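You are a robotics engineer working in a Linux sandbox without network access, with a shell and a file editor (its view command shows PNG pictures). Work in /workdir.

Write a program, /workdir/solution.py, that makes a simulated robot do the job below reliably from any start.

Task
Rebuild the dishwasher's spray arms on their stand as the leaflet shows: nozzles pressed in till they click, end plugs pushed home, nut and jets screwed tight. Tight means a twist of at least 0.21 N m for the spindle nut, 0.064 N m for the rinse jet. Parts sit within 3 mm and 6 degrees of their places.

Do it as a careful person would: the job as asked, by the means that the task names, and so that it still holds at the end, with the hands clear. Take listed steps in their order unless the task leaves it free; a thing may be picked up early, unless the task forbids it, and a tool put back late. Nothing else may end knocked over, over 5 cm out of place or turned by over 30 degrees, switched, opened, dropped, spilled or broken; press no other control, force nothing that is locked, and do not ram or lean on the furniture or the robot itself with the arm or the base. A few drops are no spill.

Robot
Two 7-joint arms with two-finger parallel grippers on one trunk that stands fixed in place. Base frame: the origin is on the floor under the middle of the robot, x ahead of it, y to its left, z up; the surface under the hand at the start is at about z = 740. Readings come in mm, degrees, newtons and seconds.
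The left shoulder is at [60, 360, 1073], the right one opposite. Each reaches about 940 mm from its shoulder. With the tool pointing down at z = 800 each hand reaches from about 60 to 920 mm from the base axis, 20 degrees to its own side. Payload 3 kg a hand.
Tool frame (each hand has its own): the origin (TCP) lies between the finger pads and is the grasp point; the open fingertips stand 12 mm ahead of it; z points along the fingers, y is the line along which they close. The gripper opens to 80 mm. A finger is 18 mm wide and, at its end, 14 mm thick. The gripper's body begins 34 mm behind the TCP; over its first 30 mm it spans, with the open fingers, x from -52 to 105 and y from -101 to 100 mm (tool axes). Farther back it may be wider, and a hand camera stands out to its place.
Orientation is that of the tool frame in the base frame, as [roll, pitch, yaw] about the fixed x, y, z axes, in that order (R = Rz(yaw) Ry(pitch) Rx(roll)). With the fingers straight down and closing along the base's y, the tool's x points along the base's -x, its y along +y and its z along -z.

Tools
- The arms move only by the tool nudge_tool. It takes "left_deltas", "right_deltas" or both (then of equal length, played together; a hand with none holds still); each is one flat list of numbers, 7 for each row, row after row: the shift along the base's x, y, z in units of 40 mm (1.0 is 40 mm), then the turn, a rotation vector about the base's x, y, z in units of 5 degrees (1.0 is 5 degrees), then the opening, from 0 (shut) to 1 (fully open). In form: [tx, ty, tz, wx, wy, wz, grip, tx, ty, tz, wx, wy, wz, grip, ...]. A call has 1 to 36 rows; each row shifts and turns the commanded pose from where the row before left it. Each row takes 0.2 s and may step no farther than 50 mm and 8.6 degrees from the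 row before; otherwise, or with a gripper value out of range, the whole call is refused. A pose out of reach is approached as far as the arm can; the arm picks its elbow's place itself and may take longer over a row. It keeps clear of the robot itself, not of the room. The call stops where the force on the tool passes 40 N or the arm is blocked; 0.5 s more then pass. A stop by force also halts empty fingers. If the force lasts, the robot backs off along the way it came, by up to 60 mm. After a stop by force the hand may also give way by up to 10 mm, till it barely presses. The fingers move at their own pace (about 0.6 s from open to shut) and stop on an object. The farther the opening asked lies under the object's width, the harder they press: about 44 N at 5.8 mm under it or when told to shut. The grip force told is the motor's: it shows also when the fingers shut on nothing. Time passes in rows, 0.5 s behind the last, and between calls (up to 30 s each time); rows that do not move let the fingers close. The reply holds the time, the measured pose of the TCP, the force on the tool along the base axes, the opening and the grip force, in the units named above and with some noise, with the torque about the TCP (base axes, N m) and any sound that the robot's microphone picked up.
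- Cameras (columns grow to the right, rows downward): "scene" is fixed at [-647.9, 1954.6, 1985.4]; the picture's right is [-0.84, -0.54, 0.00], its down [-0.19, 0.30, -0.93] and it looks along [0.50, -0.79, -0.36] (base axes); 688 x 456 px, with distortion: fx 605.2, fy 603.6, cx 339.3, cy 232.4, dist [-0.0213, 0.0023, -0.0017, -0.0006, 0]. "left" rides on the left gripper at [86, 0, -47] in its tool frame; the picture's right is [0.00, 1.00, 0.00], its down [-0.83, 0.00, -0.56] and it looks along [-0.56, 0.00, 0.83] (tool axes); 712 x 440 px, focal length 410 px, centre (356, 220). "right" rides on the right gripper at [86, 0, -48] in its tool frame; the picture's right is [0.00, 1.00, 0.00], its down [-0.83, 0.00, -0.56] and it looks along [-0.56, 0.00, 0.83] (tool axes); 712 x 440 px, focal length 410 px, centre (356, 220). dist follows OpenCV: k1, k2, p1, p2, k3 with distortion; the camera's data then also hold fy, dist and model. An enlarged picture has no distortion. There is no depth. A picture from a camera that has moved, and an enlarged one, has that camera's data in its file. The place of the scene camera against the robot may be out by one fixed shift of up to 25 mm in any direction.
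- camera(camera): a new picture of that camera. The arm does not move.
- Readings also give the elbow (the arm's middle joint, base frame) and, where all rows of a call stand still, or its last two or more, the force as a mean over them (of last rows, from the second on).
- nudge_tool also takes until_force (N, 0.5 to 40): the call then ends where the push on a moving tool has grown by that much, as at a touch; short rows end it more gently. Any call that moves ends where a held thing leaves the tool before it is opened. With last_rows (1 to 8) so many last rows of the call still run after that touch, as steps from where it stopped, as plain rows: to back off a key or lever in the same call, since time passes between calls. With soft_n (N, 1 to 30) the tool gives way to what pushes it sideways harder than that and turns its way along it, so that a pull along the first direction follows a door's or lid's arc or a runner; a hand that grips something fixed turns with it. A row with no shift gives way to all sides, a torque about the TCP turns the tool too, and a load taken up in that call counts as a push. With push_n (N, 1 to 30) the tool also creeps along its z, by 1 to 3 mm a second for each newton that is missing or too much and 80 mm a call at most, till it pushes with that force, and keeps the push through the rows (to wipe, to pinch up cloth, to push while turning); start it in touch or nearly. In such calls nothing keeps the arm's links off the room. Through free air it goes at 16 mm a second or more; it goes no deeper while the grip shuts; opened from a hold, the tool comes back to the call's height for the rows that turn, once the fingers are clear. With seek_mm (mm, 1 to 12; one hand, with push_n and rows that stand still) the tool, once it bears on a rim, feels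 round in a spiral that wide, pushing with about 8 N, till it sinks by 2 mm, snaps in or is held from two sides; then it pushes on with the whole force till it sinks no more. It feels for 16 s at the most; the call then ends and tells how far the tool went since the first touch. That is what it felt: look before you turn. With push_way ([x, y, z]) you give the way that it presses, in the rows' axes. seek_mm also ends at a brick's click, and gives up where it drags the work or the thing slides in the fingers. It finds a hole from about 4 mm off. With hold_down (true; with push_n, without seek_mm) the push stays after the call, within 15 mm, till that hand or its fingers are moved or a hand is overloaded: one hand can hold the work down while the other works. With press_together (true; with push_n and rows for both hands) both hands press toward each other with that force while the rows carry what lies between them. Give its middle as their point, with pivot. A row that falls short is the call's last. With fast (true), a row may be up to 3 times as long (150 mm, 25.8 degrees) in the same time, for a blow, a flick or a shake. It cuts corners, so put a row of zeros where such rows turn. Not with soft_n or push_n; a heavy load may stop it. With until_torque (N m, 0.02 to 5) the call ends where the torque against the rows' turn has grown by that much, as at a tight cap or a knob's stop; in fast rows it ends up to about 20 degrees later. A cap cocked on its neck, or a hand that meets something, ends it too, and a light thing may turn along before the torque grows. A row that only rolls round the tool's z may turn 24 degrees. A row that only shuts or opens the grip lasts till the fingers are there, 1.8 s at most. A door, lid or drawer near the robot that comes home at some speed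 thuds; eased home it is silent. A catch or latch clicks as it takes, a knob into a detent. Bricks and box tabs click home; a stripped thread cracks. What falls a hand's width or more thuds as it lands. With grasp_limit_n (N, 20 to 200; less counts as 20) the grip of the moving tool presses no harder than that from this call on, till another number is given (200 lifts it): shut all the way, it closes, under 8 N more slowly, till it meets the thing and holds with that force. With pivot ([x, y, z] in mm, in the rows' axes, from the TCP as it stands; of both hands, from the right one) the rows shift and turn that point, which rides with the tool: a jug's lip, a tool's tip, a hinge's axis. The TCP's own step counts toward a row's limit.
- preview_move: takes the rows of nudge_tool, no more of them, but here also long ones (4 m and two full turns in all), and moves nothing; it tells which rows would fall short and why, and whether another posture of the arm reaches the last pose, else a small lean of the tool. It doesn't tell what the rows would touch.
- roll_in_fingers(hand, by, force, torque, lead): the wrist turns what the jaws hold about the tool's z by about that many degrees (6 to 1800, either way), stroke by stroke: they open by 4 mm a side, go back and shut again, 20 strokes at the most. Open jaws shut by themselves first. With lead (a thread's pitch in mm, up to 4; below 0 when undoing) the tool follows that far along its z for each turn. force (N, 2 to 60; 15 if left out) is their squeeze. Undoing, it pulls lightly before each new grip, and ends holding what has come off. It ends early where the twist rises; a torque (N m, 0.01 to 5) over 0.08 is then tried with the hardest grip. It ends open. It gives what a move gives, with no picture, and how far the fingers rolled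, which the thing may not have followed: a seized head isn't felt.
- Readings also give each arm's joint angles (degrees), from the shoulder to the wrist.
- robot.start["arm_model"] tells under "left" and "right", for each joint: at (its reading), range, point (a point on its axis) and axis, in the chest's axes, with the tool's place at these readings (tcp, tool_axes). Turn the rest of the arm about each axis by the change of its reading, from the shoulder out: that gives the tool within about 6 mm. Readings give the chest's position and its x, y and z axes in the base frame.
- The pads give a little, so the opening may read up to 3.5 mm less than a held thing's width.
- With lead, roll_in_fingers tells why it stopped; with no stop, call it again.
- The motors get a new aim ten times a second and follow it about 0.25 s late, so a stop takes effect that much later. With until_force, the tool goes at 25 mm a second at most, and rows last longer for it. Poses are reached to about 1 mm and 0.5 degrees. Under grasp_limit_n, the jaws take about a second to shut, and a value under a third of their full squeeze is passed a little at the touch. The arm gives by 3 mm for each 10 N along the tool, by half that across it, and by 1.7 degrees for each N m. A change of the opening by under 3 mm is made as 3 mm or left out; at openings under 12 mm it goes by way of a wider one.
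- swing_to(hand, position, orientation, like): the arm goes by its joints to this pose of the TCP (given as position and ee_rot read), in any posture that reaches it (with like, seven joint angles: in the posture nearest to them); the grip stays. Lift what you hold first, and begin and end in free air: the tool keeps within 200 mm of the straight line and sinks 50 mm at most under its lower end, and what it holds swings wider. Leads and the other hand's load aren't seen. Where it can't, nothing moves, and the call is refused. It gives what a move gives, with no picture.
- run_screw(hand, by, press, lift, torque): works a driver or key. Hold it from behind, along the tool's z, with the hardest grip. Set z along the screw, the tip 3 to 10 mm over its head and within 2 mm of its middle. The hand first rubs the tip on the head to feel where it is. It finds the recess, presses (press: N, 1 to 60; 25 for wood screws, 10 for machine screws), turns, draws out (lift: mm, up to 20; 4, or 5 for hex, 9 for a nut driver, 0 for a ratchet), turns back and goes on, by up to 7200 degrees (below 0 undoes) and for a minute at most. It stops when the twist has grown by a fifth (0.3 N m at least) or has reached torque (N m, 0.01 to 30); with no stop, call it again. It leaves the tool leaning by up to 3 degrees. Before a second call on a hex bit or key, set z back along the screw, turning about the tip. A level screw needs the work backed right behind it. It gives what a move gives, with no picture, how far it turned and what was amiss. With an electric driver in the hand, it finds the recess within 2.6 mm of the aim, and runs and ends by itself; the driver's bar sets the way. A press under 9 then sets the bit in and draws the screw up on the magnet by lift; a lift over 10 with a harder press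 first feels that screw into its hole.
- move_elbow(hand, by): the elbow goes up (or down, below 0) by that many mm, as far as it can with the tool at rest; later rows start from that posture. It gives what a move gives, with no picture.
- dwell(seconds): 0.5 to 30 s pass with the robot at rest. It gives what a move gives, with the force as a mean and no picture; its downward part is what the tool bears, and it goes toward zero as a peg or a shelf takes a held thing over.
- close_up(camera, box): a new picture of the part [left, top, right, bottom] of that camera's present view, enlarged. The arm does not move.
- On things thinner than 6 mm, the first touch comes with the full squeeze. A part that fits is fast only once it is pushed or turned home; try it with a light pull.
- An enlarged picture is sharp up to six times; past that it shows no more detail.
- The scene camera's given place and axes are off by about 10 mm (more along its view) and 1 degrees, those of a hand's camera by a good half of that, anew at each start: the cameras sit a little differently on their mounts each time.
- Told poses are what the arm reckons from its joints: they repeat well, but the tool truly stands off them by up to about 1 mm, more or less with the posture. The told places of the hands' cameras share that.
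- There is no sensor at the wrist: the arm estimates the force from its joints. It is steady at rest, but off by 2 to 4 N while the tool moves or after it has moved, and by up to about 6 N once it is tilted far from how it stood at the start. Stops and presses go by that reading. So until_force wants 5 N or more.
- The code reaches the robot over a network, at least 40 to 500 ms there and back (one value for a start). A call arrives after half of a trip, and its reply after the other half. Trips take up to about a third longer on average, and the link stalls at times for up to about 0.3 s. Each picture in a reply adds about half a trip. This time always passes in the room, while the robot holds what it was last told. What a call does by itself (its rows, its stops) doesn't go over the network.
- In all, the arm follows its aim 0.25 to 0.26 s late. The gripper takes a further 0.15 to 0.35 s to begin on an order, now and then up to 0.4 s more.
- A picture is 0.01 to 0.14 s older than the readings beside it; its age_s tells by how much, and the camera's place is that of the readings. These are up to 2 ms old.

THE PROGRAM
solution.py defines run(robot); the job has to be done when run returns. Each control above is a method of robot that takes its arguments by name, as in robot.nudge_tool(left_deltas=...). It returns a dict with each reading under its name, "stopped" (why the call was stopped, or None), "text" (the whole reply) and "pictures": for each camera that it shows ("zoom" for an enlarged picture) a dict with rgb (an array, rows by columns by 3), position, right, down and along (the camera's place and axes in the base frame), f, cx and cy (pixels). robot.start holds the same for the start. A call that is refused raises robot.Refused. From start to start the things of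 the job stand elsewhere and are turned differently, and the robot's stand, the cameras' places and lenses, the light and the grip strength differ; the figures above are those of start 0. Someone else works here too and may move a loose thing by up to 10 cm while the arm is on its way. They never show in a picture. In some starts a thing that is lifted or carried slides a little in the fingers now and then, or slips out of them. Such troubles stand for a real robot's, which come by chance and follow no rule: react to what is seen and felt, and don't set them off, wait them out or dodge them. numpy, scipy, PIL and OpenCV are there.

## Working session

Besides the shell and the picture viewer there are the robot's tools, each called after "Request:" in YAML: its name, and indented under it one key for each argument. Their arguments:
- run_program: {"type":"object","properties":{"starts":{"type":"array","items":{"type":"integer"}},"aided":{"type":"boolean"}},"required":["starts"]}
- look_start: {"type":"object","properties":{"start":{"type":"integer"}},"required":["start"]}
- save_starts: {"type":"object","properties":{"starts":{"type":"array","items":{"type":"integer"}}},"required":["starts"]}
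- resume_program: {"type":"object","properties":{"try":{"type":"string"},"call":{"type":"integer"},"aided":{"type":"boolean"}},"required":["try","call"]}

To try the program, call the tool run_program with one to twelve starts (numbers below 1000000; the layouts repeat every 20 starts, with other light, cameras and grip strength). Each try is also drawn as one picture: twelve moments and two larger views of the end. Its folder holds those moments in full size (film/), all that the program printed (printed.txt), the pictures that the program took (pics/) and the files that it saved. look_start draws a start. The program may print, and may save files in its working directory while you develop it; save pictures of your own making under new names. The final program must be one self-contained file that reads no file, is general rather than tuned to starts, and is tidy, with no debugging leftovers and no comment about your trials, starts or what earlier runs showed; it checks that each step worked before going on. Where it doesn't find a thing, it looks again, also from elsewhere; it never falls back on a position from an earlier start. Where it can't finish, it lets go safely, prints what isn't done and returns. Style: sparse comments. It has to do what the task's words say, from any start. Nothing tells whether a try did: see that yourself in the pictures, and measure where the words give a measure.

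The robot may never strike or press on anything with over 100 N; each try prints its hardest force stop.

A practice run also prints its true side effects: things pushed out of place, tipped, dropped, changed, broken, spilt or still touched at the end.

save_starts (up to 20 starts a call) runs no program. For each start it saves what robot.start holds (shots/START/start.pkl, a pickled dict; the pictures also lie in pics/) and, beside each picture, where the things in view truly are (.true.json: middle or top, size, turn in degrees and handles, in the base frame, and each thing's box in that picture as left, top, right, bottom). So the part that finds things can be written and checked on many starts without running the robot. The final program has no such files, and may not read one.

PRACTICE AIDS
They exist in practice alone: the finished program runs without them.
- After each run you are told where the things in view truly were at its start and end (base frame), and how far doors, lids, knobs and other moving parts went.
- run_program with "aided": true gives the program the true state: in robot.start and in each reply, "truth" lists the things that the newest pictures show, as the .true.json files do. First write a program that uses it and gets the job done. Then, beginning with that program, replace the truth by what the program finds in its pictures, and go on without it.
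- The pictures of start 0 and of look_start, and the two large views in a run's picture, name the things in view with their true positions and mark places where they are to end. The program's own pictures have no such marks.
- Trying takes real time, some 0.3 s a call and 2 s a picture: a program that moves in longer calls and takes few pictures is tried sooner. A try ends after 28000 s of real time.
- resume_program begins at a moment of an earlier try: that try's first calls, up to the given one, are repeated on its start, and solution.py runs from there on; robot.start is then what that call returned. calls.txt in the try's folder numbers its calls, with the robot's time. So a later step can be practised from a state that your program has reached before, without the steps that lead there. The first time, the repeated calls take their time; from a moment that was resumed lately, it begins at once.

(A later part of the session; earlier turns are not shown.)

```bash
cd /workdir; sed -n 290,560p src/h_job.py
```

```text
        for _ in range(3):
            if not self.arrive(arm, self.vantage(arm, self.hover(tool(seat.lead + 6), 22), around(seat.mouth, 10))):
                continue
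            self.check_load(arm)
            if not self.aim_at(arm, seat):
                self.find_stand()
                continue
            terrain = self.site.terrain()
            for pose in (tool(seat.short(station)) for station in seat.stations()):
                room = min(terrain.headroom(pose(finger_points(arm.width)), 0) + 2, terrain.headroom(pose(HAND), 1))
                if room < 0 or arm.solve([pose])[1][0] < 0:
                    raise Trouble(f'the grasp on the {thing.name} leaves no room at its place')
            self.travel(arm, tool(seat.lead + 3).shifted(EZ * 12), margin=4)
            arm.move(tool(seat.lead + 3), step=6, within=0.35)
            log('over', tool(seat.lead + 3).gap(arm.pose), arm.force)
            if self.drive(arm, seat):
                thing.attach(seat.host)
                seat.part = thing
                return self.leave(arm, seat)
            arm.look()
            arm.back_off(-seat.way * (seat.lead + 5 - seat.short(arm.pose @ arm.load[1])))
        raise Trouble(f'the {thing.name} did not go on')

    def leave(self, arm, seat):
        """Lets go of a part in its seat and checks it. A threaded one is screwed tight first if the grasp allows it."""
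        thing, held = arm.load
        grasp, fast = held.inv(), arm.clicked or thing.shape not in (NOZZLE, *THREADS)
        if thing.shape in THREADS and norm(grasp.p[:2]) < 2 and grasp.R[2, 2] < -0.995:
            fast = self.screw(arm, seat)
        else:
            arm.ease()
            self.let_go(arm, arm.pose @ held)
        seat.done = self.confirm(arm, seat) < (3.5 if thing.shape is PLUG else HOME) and fast
        truth(thing.name.split()[-1], 'stand', 'wash arm')

    def screw(self, arm, seat):
        """Gives whether the part got tight at its seat."""
        thing, held = arm.load
        pitch, torque, least = THREADS[thing.shape]
        thing.place(arm.pose @ held)
        thing.held, arm.load = False, None
        short, twist = seat.short(thing.pose), 0.0
        for _ in range(7):
            twist = arm.twist(min(1800, 360 * (max(short, 0) / pitch + 0.8)), torque, pitch)
            before, short = short, self.inspect(arm, seat)
            log('rolled', twist, before, short); truth(thing.name.split()[-1], 'stand', 'rinse arm', 'wash arm')
            if short is None or twist >= least or short > max(HOME, before - 0.7):
                break
            if before < 1 and short < 1:
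                torque = least
        if twist and short and short > HOME:
            arm.twist(-400, 2 * torque, -pitch)
            arm.set_jaws(arm.width + 7)
        arm.back_off(EZ * 25)
        return twist >= least

    def inspect(self, arm, seat):
        """Measures a part at its seat from where the hand is. Gives how far it is short of home, or None if it isn't seen."""
        thing, shape = seat.part, seat.part.shape
        view, felt = arm.look(), seat.short(thing.pose)
        self.sight(seat.host, [view], 5)
        bodies, way = self.site.bodies(but=thing), seat.way
        home = Pose(seat.pose.p, swing(thing.pose.R[:, 2], seat.pose.R[:, 2]) @ thing.pose.R)
        if shape.radius < 50:
            view = arm.look(around(home(shape.middle) - way * felt / 2, shape.radius + 6))
        yaws, spin = range(0, 60, 6) if shape is JET else [0], 3 * (thing.kind.order < 24)

        def guess(start, heights):
            offsets = np.outer(heights, -way if start is home else start.R[:, 2])
            score = slide([view], shape, start, offsets, yaws, 0.8, bodies)
            k, j = np.unravel_index(score.argmax(), score.shape)
            return score.max(), Pose(start.p + offsets[j], rz(yaws[k]) @ start.R)

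        def measure(start, shift, tilt, doubt):
            pose, merit = fit([view], shape, start, (shift, shift, 0.6, tilt, tilt, spin), 1.5, bodies)
            merit *= min(1.0, 0.7 + tint([view], thing.kind, pose, bodies))
            log('   hyp', home.gap(pose), round(merit, 2))
            return merit - doubt, merit, pose

        # Where the part felt home, another place has to look clearly better.
        doubt = 0.08 * (felt < HOME and shape not in THREADS)
        found = [measure(guess(home, np.arange(-1.5, 1.6, 0.5))[1], 0.6, 1, 0),
                 measure(guess(home, np.arange(2, min(seat.lead, max(felt, 0) + 6) + 2, 0.5))[1], 0.6, 1, doubt)]
        if thing.kind.stem and max(f[1] for f in found) < 0.62:
            starts = [home.turned(turn(rz(a) @ EX * lean), home.p - EZ) for lean in (7, 14, 21) for a in range(0, 360, 30)]
            starts = sorted((guess(s, np.arange(2, 7.1, 0.5)) for s in starts), key=lambda g: -g[0])[:4]
            found += [measure(start, 0.4, 3, doubt + 0.08) for _, start in starts]
        best = max(found, key=lambda f: f[0])
        (_, merit, pose), leaning = best, found.index(best) > 1
        log('inspect', view.n, thing.name, home.gap(pose), round(seat.short(pose), 1), round(merit, 2))
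        DRAW.append((view.n, thing.name, pose.p, pose.R))
        if merit < SURE:
            return None
        short = seat.short(pose)
        thing.place(pose if leaning else Pose(home.p - way * short * (short > HOME), rz(home.gap(pose)[5]) @ home.R))
        return max(short, HOME) if leaning else short

    def confirm(self, arm, seat):
        """Like inspect, but from more sides if need be. A part that isn't there is given up as lost."""
        for yaw in (0, 70, -70, None):
            short = self.inspect(arm, seat)
            if short is not None:
                return short
            if yaw is not None:
                self.look_at(arm, seat, yaw)
        thing, seat.part, seat.done = seat.part, None, False
        thing.lose()
        raise Trouble(f'the {thing.name} is not in its place')

    def look_at(self, arm, seat, yaw=0):
        arm.opening = 80.0
        view = self.gaze(arm, seat.pose.p, yaw, 5, 200)
        if not self.sight(self.stand, [view], 5):
            self.find_stand([view])
            self.gaze(arm, seat.pose.p, yaw, 5, 200)

    def poke(self, seat):
        """Presses a half-way nozzle home with the shut fingertips."""
        arm = self.nearest_arm(seat.pose.p)
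        arm.opening, arm.clicked = 30.0, False
        if not self.arrive(arm, self.hover(self.planner.poke(arm, seat.pose.p + 21 * EZ), 40)):
            return
        self.confirm(arm, seat)
        if seat.lean > 4:
            return
        tool = self.planner.poke(arm, seat.pose.p + 21 * EZ)
        arm.opening = 0.0
        self.travel(arm, tool.shifted(EZ * 15))
        arm.move(tool, within=0.7)
        firm = False
        for force in (22, 31):
            if not arm.clicked:
                firm = arm.press(EZ * -22, force, 1.5)
                log('poke', arm.pose.p - seat.pose.p, arm.force, arm.clicked)
        arm.back_off(EZ * 30)
        arm.set_jaws(40)
        short = self.confirm(arm, seat)
        seat.done = short < HOME and (arm.clicked or firm and short < 0.7)
        if not seat.done:
            raise Trouble(f'the {seat.part.name} did not click')

    def regrip(self, seat):
        """Takes hold of a part that is in its seat but not yet home, sets it upright and brings it there."""
        plan = self.approach(seat.part, [seat])
        arm = plan.arm
        self.grip(seat.part, plan)
        if seat.kind.stem and seat.lean > 2:
            part = arm.pose @ arm.load[1]
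            upright = Pose(seat.pose.p + EZ * seat.short(part), swing(part.R[:, 2], EZ) @ part.R)
            arm.fly(straight(arm.aim, upright @ arm.load[1].inv(), 1, 3))
        if not self.drive(arm, seat):
            raise Trouble(f'the {seat.part.name} did not go home')
        self.leave(arm, seat)

    def bring_home(self, seat):
        """Finishes a part that is in its seat. One that only slides in is first measured from the side."""
        shape = seat.kind.shape
        if shape is NOZZLE and seat.lean <= 4:
            return self.poke(seat)
        if shape not in (NOZZLE, *THREADS):
            arm = self.nearest_arm(seat.pose.p)
            self.look_at(arm, seat, wrap(heading(seat.pose.R[:, 1]) - arm.bearing(seat.pose.p), 180))
            seat.done = self.confirm(arm, seat) < (0.8 if shape is PLUG else HOME)
        if not seat.done:
            self.regrip(seat)

    def centre_wash_arm(self):
        """The wash arm has play on its bush, and the coupling needs its socket right round the spindle."""
        wash, seat = self.wash, self.steps[1][0]
        for _ in range(4):
            arm = self.nearest_arm(wash.middle)
            arm.opening = 80.0
            view = self.gaze(arm, seat.mouth, 0, 30, 160)
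            if not (self.sight(self.stand, [view], 5) and self.sight(wash, [view], 5)):
                self.find_stand([view])
                continue
            close = arm.look(around(seat.mouth - 25 * EZ, 20))
            for thing in (self.stand, wash):
                pose, merit = fit([close], thing.shape, thing.pose, (1, 1, 0, 0, 0, 0), 1.2, self.site.bodies(but=thing))
                DRAW.append((close.n, thing.name, pose.p, pose.R))
                thing.place(pose)
            shift, spin = (seat.pose.p - wash.pose.p) * (1, 1, 0), wrap(seat.pose.yaw - wash.pose.yaw, 180)
            log('centre', shift, spin); truth('stand', 'wash arm')
            if norm(shift) < 0.8:
                return
            plan = self.approach(wash, [seat])
            arm, goal = plan.arm, Pose(wash.pose.p + shift, rz(spin) @ wash.pose.R) @ wash.pose.inv()
            self.grip(wash, plan)
            arm.move(goal @ plan.start @ plan.grasp, step=1, within=0.3)
            self.let_go(arm, goal @ wash.pose)

    def fit_one(self, seats):
        loose = [t for t in self.site.all(seats[0].kind) if not t.host]
        # Lying parts go first, as the hand needs the most room for them; one that gave trouble waits its turn.
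        thing = min(loose, key=lambda t: (t.snags, 2 if t.lost else round(abs(t.pose.R[2, 2]))))
        thing.snags += 1
        if thing.lost or thing.snags > 2:
            thing.lost = True
            self.search(thing)
        if thing.shape in (WASH_ARM, RINSE_ARM) and abs(thing.pose.R[2, 2]) < 0.5:
            return self.topple(thing)
        if thing.shape is COUPLING:
            self.centre_wash_arm()
        plan = self.approach(thing, seats)
        self.grip(thing, plan)
        thing.snags = 0
        plan.arm.fly(straight(plan.arm.aim, plan.arm.aim.shifted(EZ * 12), 4), settle=0)
        if plan.seat:
            self.insert(thing, plan)
        else:
            self.lay(plan.arm, plan.goal @ plan.arm.load[1].inv(), plan.lands)

    def do_step(self, seats):
        troubles, shaken = 0, False
        for _ in range(12 * len(seats)):
            try:
                for arm in self.arms * shaken:
                    self.recover(arm)
                shaken, begun = False, [seat for seat in seats if seat.part and not seat.done]
                if begun:
                    self.bring_home(begun[0])
                elif all(seat.done for seat in seats):
                    return
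                else:
                    self.fit_one([seat for seat in seats if not seat.part])
                dump(self, 'step')
            except (Trouble, self.robot.Refused) as trouble:
                log('TROUBLE', trouble)
                troubles, shaken = troubles + 1, True
                if troubles > 4 + len(seats):
                    raise
        raise Trouble(f'could not fit the {seats[0].kind.name}')

    def check_plugs(self):
        """The plugs are a sliding fit, and may have worked their way out a little during the later steps."""
        seats = next(seats for seats in self.steps if seats[0].kind.shape is PLUG)
        for seat in seats:
            seat.done = False
        self.do_step(seats)

    def work(self):
        self.survey()
        for seats in self.steps:
            self.do_step(seats)
        self.check_plugs()

    def withdraw(self):
        for arm in self.arms:
            try:
                self.recover(arm)
                self.park(arm)
            except (Trouble, self.robot.Refused) as trouble:
                print(f'The {arm.side} hand could not be cleared: {trouble}')


def run(robot):
    job = Job(robot)
    try:
        job.work()
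    except (Trouble, robot.Refused) as trouble:
        print(f'Stopped: {trouble}.')
    finally:
        job.withdraw()
    undone = [seat.kind.name for seats in job.steps for seat in seats if not seat.done]
    print('Not done: ' + ', '.join(undone) if undone else 'The spray arms are rebuilt.')
```

```bash
cd /workdir; cat src/c_fit.py; cat dev/m1.py dev/build.sh dev/off.py dev/hooks.py 2>/dev/null | head -150; ls dev
```

```text
# ---------------------------------------------------------------- pictures

def edge_field(tone):
    """Edge directions as doubled angles, so that both polarities count alike."""
    smooth = cv2.GaussianBlur(tone, (0, 0), 0.7)
    gx, gy = (cv2.Sobel(smooth, cv2.CV_32F, *d, scale=1 / 8) for d in ((1, 0), (0, 1)))
    xx, yy, xy = (gx * gx).mean(2), (gy * gy).mean(2), (gx * gy).mean(2)
    return np.dstack([xx - yy, 2 * xy]) / (xx + yy + 0.015 ** 2)[..., None]


def hues(rgb):
    r, g, b = cv2.split(np.log(rgb.astype(np.float32) + 8))
    return np.dstack([r - g, b - g, (r + g + b) / 3])


def colour_cast(rgb):
    """How far a camera's colours are off, judged by the bench's wood."""
    off = hues(rgb[::4, ::4]).reshape(-1, 3) - WOOD
    wood = (np.abs(off) < vec(0.13, 0.15, 0.45)).all(1)
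    return np.median(off[wood], 0) * vec(1, 1, 0) if wood.mean() > 0.1 else np.zeros(3)


class Sight:
    """A camera at a pose, with the things that may stand in its way."""

    def __init__(self, camera, blockers, f=410.0, centre=(356, 220), size=(712, 440)):
        self.camera, self.blockers, self.f = camera, list(blockers), f
        self.centre, self.size = vec(*centre) - 0.5, vec(*size)

    def project(self, points):
        q = (np.asarray(points) - self.camera.p) @ self.camera.R
        return self.centre + self.f * q[..., :2] / np.maximum(q[..., 2:], 1.0)

    def inside(self, uv, border=3):
        return np.all((uv >= border) & (uv < self.size - border), -1)

    def scale(self, point):
        """Pixels for each mm at that point."""
        return self.f / max((point - self.camera.p) @ self.camera.R[:, 2], 1.0)

    def scale_of(self, shape, pose):
        cloud = pose(shape.cloud)
        inside = self.inside(self.project(cloud))
        return self.scale((cloud[inside] if inside.any() else cloud).mean(0))

    def shows(self, points, blockers=()):
        seen = self.inside(self.project(points))
        for shape, pose in self.blockers + list(blockers):
            back, sight = pose.inv(), points - self.camera.p
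            to = pose(shape.middle) - self.camera.p
            share = np.clip(sight @ to / np.sum(sight ** 2, 1), 0, 1)
            near = seen & (np.linalg.norm(share[:, None] * sight - to, axis=1) < shape.radius)
            if near.any():
                seen[near] = ~shape.hides(back(self.camera.p), back(points[near]))
        return seen


class View(Sight):
    """A picture from a hand's camera."""

    def __init__(self, picture, tool, mount, blockers=(), cast=None):
        self.rgb, self.tool = np.asarray(picture['rgb'], np.uint8), tool
        super().__init__(tool @ mount, blockers, picture['f'], (picture['cx'], picture['cy']), self.rgb.shape[1::-1])
        self.cast = colour_cast(self.rgb) if cast is None else cast
        self.tone = cv2.GaussianBlur(np.log(self.rgb.astype(np.float32) + 25), (0, 0), 0.9)
        self._slopes, self._likeness = None, {}

    def read(self, image, uv):
        uv = np.asarray(uv, np.float32)
        flat = uv.reshape(-1, 2)
        padded = np.zeros((-(-max(len(flat), 1) // 512) * 512, 2), np.float32)
        padded[:len(flat)] = flat
        got = cv2.remap(image, padded.reshape(-1, 512, 2), None, cv2.INTER_LINEAR, borderMode=cv2.BORDER_REPLICATE)
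        return got.reshape(len(padded), -1)[:len(flat)].reshape(uv.shape[:-1] + image.shape[2:])

    def slopes(self, blur):
        if self._slopes is None:
            self._slopes = edge_field(self.tone)
        return cv2.GaussianBlur(self._slopes, (0, 0), blur) * np.float32(np.hypot(1, blur / 2))

    def likeness(self, colour):
        """How well each pixel has that colour, from 0 to 1."""
        if colour not in self._likeness:
            mean, spread = COLOURS[colour]
            off = (hues(cv2.GaussianBlur(self.rgb, (0, 0), 0.8)) - self.cast - mean) / spread
            self._likeness[colour] = (1 / (1 + (np.sum(off ** 2, 2) / 2) ** 2)).astype(np.float32)
        return self._likeness[colour]

    def outline(self, shape, pose, blockers=(), spacing=6.0):
        """The shape's visible edge points and tangents, in its own frame."""
        return shape.edges(pose.inv()(self.camera.p), spacing / self.scale_of(shape, pose), lambda p: self.shows(pose(p), blockers))

    def normals(self, points, tangents):
        uv = self.project(points)
        along = unit(self.project(points + 0.1 * tangents) - uv)
        return uv, along[..., ::-1] * vec(-1, 1)

    def nearest_edges(self, uv, normal, reach):
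        """For each point the offset along its normal to the likeliest edge, and that edge's strength."""
        span = int(np.ceil(2.2 * reach)) + 2
        steps = np.arange(-span, span + 1)
        line = uv[:, None] + steps[:, None] * normal[:, None]
        side = normal[:, None, ::-1] * vec(1, -1)
        profile = sum(self.read(self.tone, line + k * side) for k in (-2, 0, 2)) / 3
        slope = np.sqrt(np.mean((profile[:, 2:] - profile[:, :-2]) ** 2, 2)) / 2
        left, mid, right = slope[:, :-2], slope[:, 1:-1], slope[:, 2:]
        steps = steps[2:-2]
        strength = mid / (mid + 0.015) * ((mid >= left) & (mid > right) & (mid > 0.005))
        best = np.argmax(strength * np.exp(-0.5 * (steps / reach) ** 2), 1)
        left, mid, right, strength = (a[np.arange(len(uv)), best] for a in (left, mid, right, strength))
        return steps[best] + 0.5 * (right - left) / np.maximum(2 * mid - left - right, 1e-6) * (strength > 0), strength


class Match:
    """Edge points of a shape, paired with the picture's edges."""

    def __init__(self, view, shape, pose, reach, blockers=()):
        self.view, self.reach = view, reach
        self.points, self.tangents = view.outline(shape, pose, blockers)
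        uv, self.normal = view.normals(pose(self.points), self.tangents @ pose.R.T)
        self.offset, self.strength = view.nearest_edges(uv, self.normal, reach)
        self.uv = uv + self.offset[:, None] * self.normal
        self.weight = np.sqrt(self.strength)

    def misses(self, pose):
        return np.sum((self.view.project(pose(self.points)) - self.uv) * self.normal, 1)

    def agreement(self, tolerance):
        return self.strength * np.exp(-0.5 * (self.offset / tolerance) ** 2)


def slide(views, shape, pose, offsets, yaws=(0,), grain=1.0, blockers=()):
    """Scores the shape's edges at every shift and yaw; gives an array, yaws by shifts."""
    score, count = np.zeros((len(yaws), len(offsets))), np.zeros((len(yaws), 1))
    for view in views:
        scale = view.scale_of(shape, pose)
        field = view.slopes(max(0.7, 0.6 * grain * scale))
        for k, yaw in enumerate(yaws):
            turned = Pose(pose.p, rz(yaw) @ pose.R)
            points, tangents = view.outline(shape, turned, blockers, max(5.0, 1.5 * grain * scale))
            points, tangents = (a[::1 + len(a) // 160] for a in (points, tangents))
            if len(points):
                _, n = view.normals(turned(points), tangents @ turned.R.T)
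                doubled = np.c_[n[:, 0] ** 2 - n[:, 1] ** 2, 2 * n[:, 0] * n[:, 1]]
                uv = view.project(turned(points) + offsets[:, None])
                score[k] += np.sum(np.sum(view.read(field, uv) * doubled, 2) * view.inside(uv), 1)
                count[k] += len(points)
    return score / np.maximum(count, 8)


def grid(spans, step, axes=np.eye(3)):
    ticks = [np.arange(-round(s / step), round(s / step) + 1) * step for s in spans]
    return np.stack(np.meshgrid(*ticks), -1).reshape(-1, 3) @ axes.T


def fit(views, shape, pose, slack, reach=1.0, blockers=(), axes=np.eye(3)):
    """Draws a pose onto the pictures' edges. slack is its leeway in mm and degrees along axes.

    Gives the pose and a quality from 0 to 1."""
    basis = np.kron(np.eye(2), axes) * np.asarray(slack, float)
    x = np.zeros(6)
    for share in (1.0, 0.7, 0.45, 0.3, 0.2, 0.15):
        now = pose.nudged(basis @ x)
        matches = [Match(v, shape, now, max(1.3, reach * share * v.scale_of(shape, now)), blockers) for v in views]
        if sum(len(m.points) for m in matches) < 8:
            return pose, 0.0
        weight = np.concatenate([m.weight / m.reach for m in matches])

        def misses(y):
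            return np.concatenate([m.misses(pose.nudged(basis @ y)) for m in matches])

        reaches = np.concatenate([np.full(len(m.points), m.reach) for m in matches])
        for _ in range(3):
            r = misses(x)
            J = np.column_stack([(misses(x + 0.01 * e) - r) / 0.01 if s else 0 * r for e, s in zip(np.eye(6), slack)])
            w = (weight / (1 + (r / reaches) ** 2)) ** 2 / 4
            x = x - np.linalg.solve(J.T @ (J * w[:, None]) + np.eye(6), J.T @ (w * r) + x)
    pose = pose.nudged(basis @ x)
    return pose, quality(views, shape, pose, blockers)


def quality(views, shape, pose, blockers=()):
    """The share of the shape's edges that the pictures show. Pictures from several places get more leeway."""
    leeway = 0.25 if all(norm(v.tool.p - views[0].tool.p) < 5 for v in views) else 1.5
    matches = [Match(v, shape, pose, max(1.0, leeway * v.scale_of(shape, pose)), blockers) for v in views]
    scores = np.concatenate([m.agreement(m.reach) for m in matches])
    across = np.concatenate([np.abs(m.tangents[:, 0]) < 0.9 for m in matches])
    share = scores.sum() / max(len(scores), 20)
    # A long thing's long edges alone don't tell whether it has moved along them.
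    return float(min(share, 0.15 + scores[across].mean()) if shape.radius > 50 and across.sum() > 8 else share)


def home_in(views, shape, pose, spans, grain, yaw_span=0.0, blockers=(), axes=np.eye(3), down_to=0.8):
    """Searches the shifts (and yaws) round a pose, from coarse to fine."""
    spans = np.asarray(spans, float)
    while True:
        step = np.degrees(grain / shape.radius)
        yaws = np.arange(-round(yaw_span / step), round(yaw_span / step) + 1) * step
        offsets = grid(spans, grain, axes)
        score = slide(views, shape, pose, offsets, yaws, grain, blockers)
        k, j = np.unravel_index(score.argmax(), score.shape)
        pose = Pose(pose.p + offsets[j], rz(yaws[k]) @ pose.R)
        if grain <= down_to:
            return pose
        spans, yaw_span, grain = np.minimum(spans, 1.5 * grain), min(yaw_span, step), grain / 2


def tint(views, kind, pose, blockers=()):
    """How well the placed thing shows its colour, from 0 to 1."""
    points, values = pose(kind.core), []
    for view in views:
        values += list(view.read(view.likeness(kind.colour), view.project(points[view.shows(points, blockers)])))
    return float(np.sum(values) / max(len(values), 8))


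def standing_out(tone, radius):
    """How far each pixel differs from the ground round it, from 0 to 1."""
    ground = cv2.medianBlur(((tone[1::3, 1::3] - 3.2) * 100).astype(np.uint8), 2 * radius + 1)
    off = np.mean((tone - cv2.resize(ground.astype(np.float32) / 100 + 3.205, tone.shape[1::-1])) ** 2, 2)
    return off / (off + 0.07 ** 2)


class Overhead:
    """Pictures laid on a level plane, where a thing's outline from above can be searched for everywhere."""

    def __init__(self, views, kind, z, step, region, blockers):
        self.step = step
        xs, ys = (np.arange(low, high, step) for low, high in zip(*region))
        self.points = points = np.dstack([*np.meshgrid(xs, ys), np.full((len(ys), len(xs)), z)])
        total, weights = 0.0, 1e-3
        for view in views:
            uv, coarse = view.project(points), points[1::3, 1::3]
            seen = view.shows(coarse.reshape(-1, 3), blockers).reshape(coarse.shape[:2]).astype(np.float32)
            seen = cv2.resize(cv2.erode(seen, np.ones((3, 3))), (len(xs), len(ys)))
            weight = (seen * unit(view.camera.p - points)[..., 2] ** 10).astype(np.float32)[..., None]
            tone = view.read(cv2.GaussianBlur(view.tone, (0, 0), 0.3 * step), uv)
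            edges, colour = edge_field(tone), view.read(view.likeness(kind.colour), uv)
            edges -= 0.8 * cv2.GaussianBlur(edges, (0, 0), 3)
            if kind.shape.radius < 50:
                colour *= standing_out(tone, int(17 / step))
            elif kind.grips:
                colour *= 0.25 * standing_out(tone, int(40 / step))
            total, weights = total + weight * np.dstack([edges, colour]), weights + weight
        self.fields = total / weights

    def score(self, shape, R):
        half = int((shape.radius + norm(shape.middle)) / self.step) + 5
        size, pose = 2 * half + 1, Pose(R=R)
        points, tangents = shape.edges(R.T @ EZ * 1e4, self.step)
        points, (tx, ty, _) = pose(points), (tangents @ R.T).T
        cells = tuple(np.round(points[:, 1::-1] / self.step).astype(int).T + half)
        stamps = np.zeros((3, size, size), np.float32)
        np.add.at(stamps[0], cells, (ty * ty - tx * tx) / len(points))
        np.add.at(stamps[1], cells, -2 * tx * ty / len(points))
        for hull in shape.hulls:
            cv2.fillConvexPoly(stamps[2], cv2.convexHull(np.round(pose(hull)[:, :2] / self.step + half).astype(np.int32)), 1)
        around = cv2.dilate(stamps[2], np.ones((9, 9))) - cv2.dilate(stamps[2], np.ones((3, 3)))
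        stamps[2] = 0.6 * stamps[2] / stamps[2].sum() - 0.4 * around / around.sum()
        return sum(cv2.filter2D(field, -1, cv2.GaussianBlur(stamp, (0, 0), 0.6), borderType=cv2.BORDER_CONSTANT)
                   for field, stamp in zip(cv2.split(self.fields), stamps))


def guesses(views, kind, rest, floor, region, count, blockers=(), free=None):
    """The likeliest places of a thing that rests that way on that height; free tells where it may lie."""
    shape = LEAFLET_FOOT if kind.shape is LEAFLET else kind.shape
    step = float(np.clip(shape.radius / 50, 1.5, 3.5))
    widest = max((rest(h) for h in shape.hulls), key=lambda h: np.ptp(h[:, :2], axis=0).prod())
    top = widest[:, 2].max() - (0 if abs(rest.R[2, 2]) > 0.99 else 0.35 * np.ptp(widest[:, 2]))
    if free:
        xy = np.moveaxis(np.mgrid[tuple(slice(low, high, 10) for low, high in zip(*region))], 0, -1)
        xy = xy[free(xy, floor)]
        if not len(xy):
            return []
        region = xy.min(0) - 15, xy.max(0) + 15
    plane = Overhead(views, kind, floor + top, step, region, blockers)
    if free:
        plane.fields[~free(plane.points, floor)] = 0
    period = 360 / kind.order if abs(rest.R[2, 2]) > 0.99 else 360
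    yaws = np.linspace(0, period, int(np.ceil(np.radians(period) * shape.radius / (3 * step))), endpoint=False)
    if shape is LEAFLET_FOOT:
        yaws = yaws[np.abs(wrap(yaws)) < 50]
    best, best_yaw = np.full(plane.points.shape[:2], -9.0), np.zeros(plane.points.shape[:2])
    for yaw in yaws:
        score = plane.score(shape, rz(yaw) @ rest.R)
        best_yaw[score > best] = yaw
        best = np.maximum(best, score)
    found = []
    while len(found) < count and best.max() > 0.1:
        j, i = np.unravel_index(best.argmax(), best.shape)
        found.append(Pose((*plane.points[j, i, :2], floor), rz(best_yaw[j, i])) @ rest)
        cv2.circle(best, (int(i), int(j)), int(min(0.7 * shape.radius, 0.5 * np.ptp(shape.cloud, axis=0)[:2].min()) / step), -9, -1)
    return found


def find_mount(views, poses):
    """Where the camera sits on the hand, from the stand's pose in each view and from the open fingers.

    Gives the mount, the stand's pose and by how many mm the views disagree."""
    stand = Pose((*poses[0].p[:2], TABLE), rz(poses[0].yaw))
    matches, fingers, x = [Match(v, STAND, p, 1.5) for v, p in zip(views, poses)], [], np.zeros(15)
    leeway = vec(30, 30, 30, 3, 3, 3, 99, 99, 0.5, 0.2, 0.2, 99, 0.6, 0.6, 0.6)

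    def misses(y):
        for view in views:
            view.camera = view.tool @ MOUNT.nudged(y[:6])
        return np.concatenate([0.3 * m.weight * m.misses(stand.nudged(y[6:12])) for m in matches] + [y / leeway] +
                              [0.2 * m.weight * m.misses(m.view.tool @ Pose(y[12:])) for m in fingers])

    for reach in (7, 3, 1.5, None):
        x = least_squares(misses, x, loss='soft_l1', f_scale=0.2).x
        misses(x)
        if reach:
            fingers = [Match(v, v.blockers[0][0], v.tool @ Pose(x[12:]), reach) for v in views]
    stand = stand.nudged(x[6:12])
    scatter = max(np.sqrt(np.average(m.misses(stand) ** 2, weights=m.weight + 1e-6)) / m.view.scale(stand.p) for m in matches)
    return MOUNT.nudged(x[:6]), stand, scatter
def run(robot):
    job = begin(robot)
    try:
        if not RESUME: job.survey(); dump(job, 'survey')
        for seats in job.steps: job.do_step(seats)
        job.check_plugs()
    except Exception:
        log(traceback.format_exc())
    dump(job, 'end')
    job.withdraw()
    log('UNDONE', [seat.kind.name for seats in job.steps for seat in seats if not seat.done])
#!/bin/bash
# build.sh main.py : src + hooks + main
cd /workdir; (for f in src/*.py; do cat $f; echo; echo; done; cat dev/hooks.py; cat $1) > solution.py; python3 -m py_compile solution.py
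os_=__import__('os'); os_.environ['OFFLINE']='1'
exec(open('/workdir/dev/lib.py').read()); exec(open('/workdir/dev/hooks.py').read())
class Fake:
    Refused=ValueError
    def __init__(s,st): s.start=pickle.load(open(f'/workdir/shots/{st%20}/start.pkl','rb'))
def getjob(run,n=None):
    fs=sorted(glob.glob(f'/workdir/runs/{run}/s0*.pkl')+glob.glob(f'/workdir/runs/{run}/s1*.pkl'))
    f=[f for f in fs if n is None or int(os.path.basename(f)[1:5])<=n][-1]
    job=Job(Fake(int(run.split('start')[1].split('_')[0])))
    d=pickle.load(open(f,'rb'))
    if d['things'][1][0]=='leaflet':
        T=d['things']; T[1:4]=[T[2],T[3],T[1]]
        if T[3][1] and (T[3][1][0][0]<750): T[3]=('leaflet',(vec(T[0][1][0][0]+320,0,740),np.eye(3)),None,False)
    restore(job,d)
    for a in job.arms: a.pose=a.aim
    return job
def open_seats(job,key):
    return [s for g in job.steps for s in g if s.kind is KINDS[key] and not s.part]
# ---- dev hooks
import pickle, time, os, traceback
np.set_printoptions(suppress=True, linewidth=220, precision=2)
LOG = open('log.txt', 'w') if not os.environ.get('OFFLINE') else None
STATE = dict(n=0, t=0, views=0, truth=None)
def log(*a):
    print(f"[{STATE['n']} {STATE['t']:.0f}s]", *a, file=LOG, flush=True)
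def ps(P):
    return f"{np.round(P.p,1)} z{np.round(P.R[:,2],3)} yaw {P.yaw:.1f}"
class Spy:
    def __init__(s, r): s.r = r; s.start = r.start; s.Refused = r.Refused
    def __getattr__(s, name):
        def call(**k):
            STATE['n'] += 1
            r = getattr(s.r, name)(**k)
            STATE['t'] = r.get('time', STATE['t']); STATE['truth'] = r.get('truth', STATE['truth'])
            if name not in ('camera', 'close_up'):
                hs = [h for h in ('left', 'right') if h + '_deltas' in k or k.get('hand') == h]
                extra = [l for l in r['text'].split('\n') if not l.startswith(('left_', 'right_', 'chest', 'time', 'left joints', 'right joints'))]
                log('  .', name, {a: (len(b) // 7 if a.endswith('deltas') else b) for a, b in k.items()},
                    *[f"{r[h+'_position']} {r[h+'_ee_rot']} F{r[h+'_wrist_force']} T{r[h+'_wrist_torque']} w{r[h+'_width']} g{r[h+'_grasp_force']} q{[round(x) for x in r[h+'_joint angles']]}" for h in hs if h + '_position' in r], *extra)
            return r
        return call
_look = Arm.look
def look(self, points=None):
    v = _look(self, points)
    v.n = STATE['n']; v.side = self.side; v.width = self.width
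    if LOG: pickle.dump(dict(side=self.side, jpg=cv2.imencode('.jpg', v.rgb, [cv2.IMWRITE_JPEG_QUALITY, 97])[1], f=v.f, cx=v.centre[0] + .5, cy=v.centre[1] + .5, tool=(v.tool.p, v.tool.R), mount=(self.mount.p, self.mount.R), width=self.width, truth=STATE['truth']), open(f'v{v.n:04d}.pkl', 'wb'))
    return v
Arm.look = look
DRAW = []
def dump(job, name):
    ix = {id(t): k for k, t in enumerate(job.site.things)}
    P = lambda p: p and (p.p, p.R)
    pickle.dump(dict(n=STATE['n'], start={k: v for k, v in job.robot.start.items() if k not in ('pictures', 'truth')}, things=[(t.name, P(t.local), ix.get(id(t.host)), t.lost) for t in job.site.things],
                     seats=[[(ix.get(id(s.part)), s.done) for s in g] for g in job.steps], arms=[(P(a.mount), a.cast, P(a.aim), a.opening) for a in job.arms]), open(f's{STATE["n"]:04d}_{name}.pkl', 'wb'))
    pickle.dump(DRAW, open('draw.pkl', 'wb'))
def restore(job, d):
    for t, (_, p, h, lost) in zip(job.site.things, d['things']): t.host, t.local, t.lost = None if h is None else job.site.things[h], p and Pose(*p), lost
    STATE['n'] = d['n']
    for k, g in enumerate(job.steps):
        for j, s in enumerate(g):
            if 'seats' in d: p, s.done = d['seats'][k][j]; s.part = None if p is None else job.site.things[p]
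            elif s.host.pose:
                s.part = next((t for t in job.site.all(s.kind) if t.host and norm(t.pose.p - s.pose.p) < 5), None); s.done = bool(s.part)
    for a, (m, c, aim, o) in zip(job.arms, d['arms']): a.mount, a.cast, a.aim, a.opening = Pose(*m), c, Pose(*aim), o
def truth(*names):
    log('TRUTH', [(t['name'], t['centre'], t['yaw'], t['tilt']) for t in STATE['truth'] or [] if any(n in t['name'] for n in names)])
RESUME = None
def begin(robot):
    spy = Spy(robot)
    if RESUME: spy.start = RESUME['start']
    job = Job(spy)
    if RESUME:
        restore(job, RESUME)
        for a in job.arms: a.note(robot.start)
    return job
base0.py
build.sh
creep.py
dry.py
ev
hooks.py
insp.py
leaf.py
lg
lib.py
loads.py
loadtest.py
m1.py
m2.py
m_survey.py
mont.py
mounts006.pkl
mv.py
nz.py
off.py
res.py
site0.pkl
site10.pkl
site13.pkl
site14.pkl
site16.pkl
site2.pkl
site3.pkl
site5.pkl
site7.pkl
site8.pkl
slides.py
sub.py
t1.py
t10.py
t11.py
t12.py
t2.py
t3.py
t4.py
t5.py
t5b.py
t6.py
t7.py
t8.py
t9.py
vw.py
```

```bash
cd /workdir; cp -r src /tmp/src_bak6; cat dev/lg dev/ev dev/dry.py dev/loadtest.py; W=200 dev/lg 027_start27 380 | head -80
```

```text
#!/bin/bash
# lg run [from-call] : log without plain moves
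awk -v from=${2:-0} '{n=substr($1,2)+0} /^\[/{on=(n>=from)} on' /workdir/runs/$1/log.txt | grep -v "  \. nudge_tool {'[a-z]*_deltas': [0-9]*} .*[0-9]\]\( head pan.*\)\?$" | grep -v "preview_move.*reach.*every\|^    [~^ ]*$" | sed 's/ head pan, tilt: \[[^]]*\]//; s/np.float64//g; s/array//g' | cut -c1-${W:-260}
#!/usr/bin/env python3
# ev run : jumps of things in the truth, slips, troubles
import sys,glob,pickle,re,numpy as np
for run in sys.argv[1:]:
    print('==',run)
    for l in open(f'/workdir/runs/{run}/log.txt',errors='ignore'):
        m=re.match(r'\[(\d+) (\d+)s\]',l)
        if not m: continue
        if 'left the tool' in l and 'TROUBLE' not in l or 'thud' in l or 'passed its limit' in l and 'TROUBLE' not in l:
            print(' ',m[0],re.sub(r' F\[.*?\] T\[.*?\]','',l[len(m[0]):].strip())[:230])
        elif 'found ' in l and 'TROUBLE' not in l and int(m[1])>60: print(' ',l.strip()[:120])
exec(open('/workdir/dev/off.py').read())
for run in sys.argv[1:]:
    n=int(os.path.basename(glob.glob(f'/workdir/runs/{run}/s0*survey.pkl')[0])[1:5]); job=getjob(run,n); out=[]; t0=time.time()
    for seats in job.steps:
        for _ in range(14):
            free=[s for s in seats if not s.part]
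            if not free: break
            loose=[t for t in job.site.all(seats[0].kind) if not t.host]
            thing=max(loose,key=lambda t:-2 if t.lost else -round(abs(t.pose.R[2,2])))
            if thing.lost: out.append('LOST'); plan=None
            else:
                try: plan=job.planner.plan(thing,free)
                except Trouble: plan=None; out.append('NONE')
            if plan is None or plan.seat:
                seat=plan.seat if plan else free[0]; thing.place(plan.goal if plan else seat.pose); thing.attach(seat.host); seat.part=thing
            else: thing.place(plan.lands)
            if plan:
                pit=[round(float(yaw_and_pitch((p@plan.grasp).R)[1])) for p in (plan.start,plan.goal)]
                low=(plan.grasp(finger_points(17))[:,2].min()) if thing.shape is NOZZLE and plan.seat else 9
                out.append(f"{thing.name.split()[0 if thing.shape is not PLUG else 1][:4]}:{plan.arm.side[0]}{plan.cost:.0f}"+('' if plan.seat else f'R({plan.lands.p[0]:.0f},{plan.lands.p[1]:.0f})')+(f'{pit}' if max(map(abs,pit))>20 else '')+('s' if low<0.5 else ''))
    print(run,round(time.time()-t0),'s',' '.join(out),flush=True)
exec(open('/workdir/dev/off.py').read())
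K={k.name:k for k in KINDS.values()}
import collections
res=collections.defaultdict(list); log=lambda *a:None
for run in sys.argv[1:]:
    try: D=pickle.load(open(f'/workdir/runs/{run}/draw.pkl','rb'))
    except Exception: continue
    prior=None; job=getjob(run,60)
    for t in job.site.things: t.lost=True
    for l in open(f'/workdir/runs/{run}/log.txt',errors='ignore'):
        if re.match(r'\[\d+ \d+s\] (grip|advance|laid)',l): prior=None; first='grip' in l
        m=re.match(r'\[\d+ \d+s\] load (\d+) ([a-z ]+) \[(.*?)\] (\S+)',l)
        if not m: continue
        n,name,gap=int(m[1]),m[2],np.array(m[3].split(),float)
        d=[d for d in D if d[0]==n and d[1]==name]
        if not d: continue
        v=loadv(run,n); tool=v.tool
        if first:
            seen=tool.inv()@Pose(d[0][2],d[0][3]); prior=Pose(seen.p-gap[:3],turn(gap[3:]).T@seen.R); first=False; continue
        if prior is None: continue
        sh=K[name].shape
        ts=[t for t in v.truth or [] if name.split()[-1] in t['name']]
        if not ts: continue
        t=min(ts,key=lambda t:norm(vec(*t['centre'])-tool(prior(sh.middle))))
        c=tool.inv()(vec(*t['centre']))
        if norm(c-prior(sh.middle))>30: continue
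        arm=job.arms[0]; arm.pose=tool; arm.width=v.width; arm.load=(job.site.all(K[name])[0],prior); v.blockers.append(None); arm.look=lambda p=None:v
        job.check_load(arm); new=arm.load[1]
        e0,e1=c-prior(sh.middle),c-new(sh.middle); res[name].append((e0,e1))
        if norm(e1-e0)>1.3 or norm(e1)>3: print(run,n,name,np.round(e0,1),np.round(e1,1),np.round(prior.gap(new)[4],1))
        prior=None
for k,r in res.items(): r=np.array(r); print(k,len(r),'median before',np.round(np.median(np.abs(r[:,0]),0),2),'after',np.round(np.median(np.abs(r[:,1]),0),2),'mean',np.round(np.linalg.norm(r,axis=2).mean(0),2))
[381 727s] sight 381 stand [-0.02 -0.36  0.03  0.    0.   -0.04] 0.69
[383 728s]    hyp [ 0.16 -0.1   0.2   0.   -0.    0.  ] 0.36
[383 728s]    hyp [ 0.31 -0.1   1.43  0.   -0.    0.  ] 0.76
[383 728s] load 383 red nozzle [ 0.31 -0.1   1.43  0.   -0.    0.  ] 0.64 15.6
[384 728s] sight 384 stand [-0.16  0.84  0.    0.    0.    0.19] 0.61
[384 728s] sight 384 wash arm [ 0.36 -0.39 -0.05  0.    0.    0.02] 0.72
[385 728s] mouth 385 wash arm [-0.07 -0.01  0.02  0.    0.    0.  ] 0.81
[390 737s] over [-0.24 -0.36 -0.64  0.27 -0.06  0.44] [ 0.2 -0.2 -0.5]
[391 739s]   . nudge_tool {'left_deltas': 7, 'until_force': 8} [694.6, -120.2, 814.3] [179.8, 7.3, 122.3] F[-0.2, -0.3, 1.1] T[-0.19, 0.13, -0.11] w15.6 g24.0 q[27, 63, 15, 61, -14, 51, -16] stopped i
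[391 739s] advance 1 8 True 6.0 [-0.2 -0.3  1.1] False
[392 742s]   . nudge_tool {'left_deltas': 10, 'until_force': 24} [695.1, -120.6, 807.6] [179.7, 7.6, 122.3] F[-1.6, 1.0, 13.6] T[-0.03, 0.28, -0.16] w15.6 g24.1 q[28, 64, 15, 61, -14, 50, -16] heard: 
[392 742s] advance -9 24 False -0.7 [-1.6  1.  13.6] True
[396 746s] sight 396 wash arm [-0.21  0.47 -0.01 -0.   -0.   -0.08] 0.66
[397 746s]    hyp [ 0.05 -0.23 -0.08  0.22  0.17 -0.  ] 0.72
[397 746s]    hyp [-0.15  0.13  0.54 -0.24 -0.32  0.  ] 0.67
[397 746s] inspect 397 red nozzle [ 0.05 -0.23 -0.08  0.22  0.17 -0.  ] -0.1 0.72
[397 746s] TRUTH [('spray arm stand', [582.0, -94.0, 793.0], -13.0, 0), ('steel wash arm', [582.0, -94.0, 788.0], -13.0, 0), ('blue wash nozzle', [535.0, -83.0, 795.0], 2.0, 0), ('blue wash nozzle', [
[397 746s] TROUBLE found no way to take the end plug
[399 755s] plan end plug left 5.1 RELAY [654.56 260.41 759.9 ] [-91. -15.] [595.   235.   767.94] [-60.  45.] [ 3.2   0.   18.93] 36 7.0
[400 755s]   . preview_move {'left_deltas': 16} every row is in reach
[401 755s]   . preview_move {'left_deltas': 25} every row is in reach
[403 773s] sight 403 end plug [-0.04 -0.53 -0.06  0.    0.   -0.1 ] 0.54
[403 773s] sight 403 end plug [ 0.52 -0.47 -0.09  0.    0.    1.46] 0.64
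[404 773s] sight 404 end plug [-0.04 -0.41 -0.27  0.    0.   -0.13] 0.74
[407 778s]   . nudge_tool {'left_deltas': 7, 'until_force': 9} [654.6, 263.1, 778.2] [-179.9, 14.9, 89.7] F[0.0, -0.2, -1.2] T[-0.13, 0.05, -0.14] w49.7 g0.1 q[-17, 40, 24, 115, 0, 28, -89]
[412 785s] grip end plug 35.2 36 [ 0.17 -0.02  0.03  0.1   0.1  -0.26]
[416 795s]   . nudge_tool {'left_deltas': 15, 'until_force': 5} [602.5, 222.2, 778.9] [-179.9, -44.9, 119.9] F[-0.6, -0.6, 2.8] T[-0.2, 0.3, 0.09] w35.2 g23.4 q[26, 48, -4, 91, -23, 79, -25] stopped i
[416 795s] laid [ 0.09  0.03 -1.3  -0.12  0.01 -0.03] [-0.6 -0.6  2.8]
[419 799s] plan end plug left 0.6 final [595.   235.   769.14] [-60.  -0.] [426.9  -57.94 783.09] [-13.  -0.] [-5.85  0.    4.5 ] 36 7.0
[420 799s]   . preview_move {'left_deltas': 17} every row is in reach
[421 799s]   . preview_move {'left_deltas': 19} every row is in reach
[423 804s] sight 423 board [ 0.01  0.02 -0.    0.    0.   -0.08] 0.81
[423 804s] sight 423 end plug [ 5.27 -7.01  3.29 11.23  6.55  0.51] 0.54
[424 804s] sight 424 end plug [ 0.15 -0.31 -0.05 -0.   -0.   -0.05] 0.54
[424 804s] plan end plug left 0.7 final [600.42 227.68 772.39] [-60.  13.] [426.9  -57.94 783.09] [-13.  -0.] [-4.55  0.    4.5 ] 36 7.0
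[425 804s]   . preview_move {'left_deltas': 3} every row is in reach
[426 804s]   . preview_move {'left_deltas': 23} every row is in reach
[428 808s] sight 428 board [0.27 0.21 0.   0.   0.   0.02] 0.84
[428 808s] sight 428 end plug [ 0.33  0.   -0.02 -0.   -0.    0.22] 0.49
[429 808s] sight 429 end plug [ 0.04  0.03 -0.02 -0.   -0.   -0.01] 0.46
[431 812s]   . nudge_tool {'left_deltas': 7, 'until_force': 9} [603.9, 222.9, 776.2] [-179.8, -12.9, 120.8] F[-0.7, -1.0, 1.0] T[0.0, 0.06, 0.04] w50.2 g0.1 q[14, 34, 2, 116, -15, 40, -31]
[435 818s] grip end plug 35.4 36 [-0.15  0.24 -0.36  0.01 -0.22 -0.22]
[438 824s] sight 438 stand [-0.1  -0.33 -0.01  0.    0.   -0.33] 0.8
[440 826s]    hyp [-0.41  0.2  -0.63  0.    0.    0.  ] 0.61
[440 826s] load 440 end plug [-0.41  0.2  -0.63  0.    0.    0.  ] 0.61 35.4
[441 826s] sight 441 stand [ 0.22 -0.08  0.    0.    0.   -0.09] 0.75
[441 826s] sight 441 wash arm [-0.55  0.12  0.    0.    0.    0.33] 0.84
[442 826s] mouth 442 wash arm [ 0.05 -0.03  0.01  0.    0.    0.  ] 0.9
[444 831s] over [-0.04  0.04 -0.19 -0.19  0.05 -0.11] [-0.2 -0.4 -0.7]
[445 834s]   . nudge_tool {'left_deltas': 16, 'until_force': 6} [430.0, -58.9, 786.8] [-179.8, 0.0, 166.7] F[-0.4, -0.5, 0.2] T[-0.15, 0.23, -0.09] w35.4 g24.0 q[40, 31, 8, 124, -9, 26, 41]
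[445 834s] advance 1 6 False 0.4 [-0.4 -0.5  0.2] False
[446 837s]   . nudge_tool {'left_deltas': 11, 'until_force': 11} [431.5, -59.9, 786.7] [180.0, -0.3, 166.9] F[-1.4, 0.6, -0.2] T[-0.13, 0.23, -0.14] w35.4 g24.4 q[40, 31, 8, 123, -9, 26, 42] stopped i
[446 837s] advance -10 11 True -1.3 [-1.4  0.6 -0.2] False
[450 841s] sight 450 wash arm [ 0.6  -0.19  0.04  0.    0.    0.25] 0.73
[451 841s]    hyp [-0.34 -0.27 -0.07 -0.14 -0.12 -0.17] 0.61
[451 841s]    hyp [-1.63  0.73  0.16  0.02 -0.53  0.14] 0.61
[451 841s] inspect 451 end plug [-0.34 -0.27 -0.07 -0.14 -0.12 -0.17] 0.3 0.61
[451 841s] TRUTH [('spray arm stand', [582.0, -94.0, 793.0], -13.0, 0), ('steel wash arm', [583.0, -95.0, 788.0], -13.0, 0), ('arm end plug', [442.0, -62.0, 782.0], 167.0, 177), ('arm end plug', [723.
[451 841s] TROUBLE found no way to take the end plug
[455 853s] found end plug [723.3 260.8 760. ] z[0. 0. 1.] yaw 88.6 0.76
[455 853s] TROUBLE found no way to take the end plug
[458 862s] found end plug [723.2 260.8 760. ] z[0. 0. 1.] yaw 88.8 0.75
[458 862s] TROUBLE found no way to take the end plug
[461 870s] found end plug [723.2 260.9 760. ] z[0. 0. 1.] yaw 89.0 0.76
[461 870s] TROUBLE found no way to take the end plug
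[464 879s] found end plug [723.2 260.9 760. ] z[0. 0. 1.] yaw 88.5 0.74
[464 879s] TROUBLE found no way to take the end plug
[467 888s] found end plug [723.1 260.8 760. ] z[0. 0. 1.] yaw 88.0 0.75
[467 888s] TROUBLE found no way to take the end plug
[467 888s] Traceback (most recent call last):
  File "solution.py", line 2133, in run
    for seats in job.steps: job.do_step(seats)
  File "solution.py", line 2029, in do_step
    self.fit_one([seat for seat in seats if not seat.part])
  File "solution.py", line 2008, in fit_one
    plan = self.approach(thing, seats)
  File "solution.py", line 1575, in approach
    plan = self.plan(thing, seats)
  File "solution.py", line 1551, in plan
    plan = self.planner.plan(thing, seats)
```

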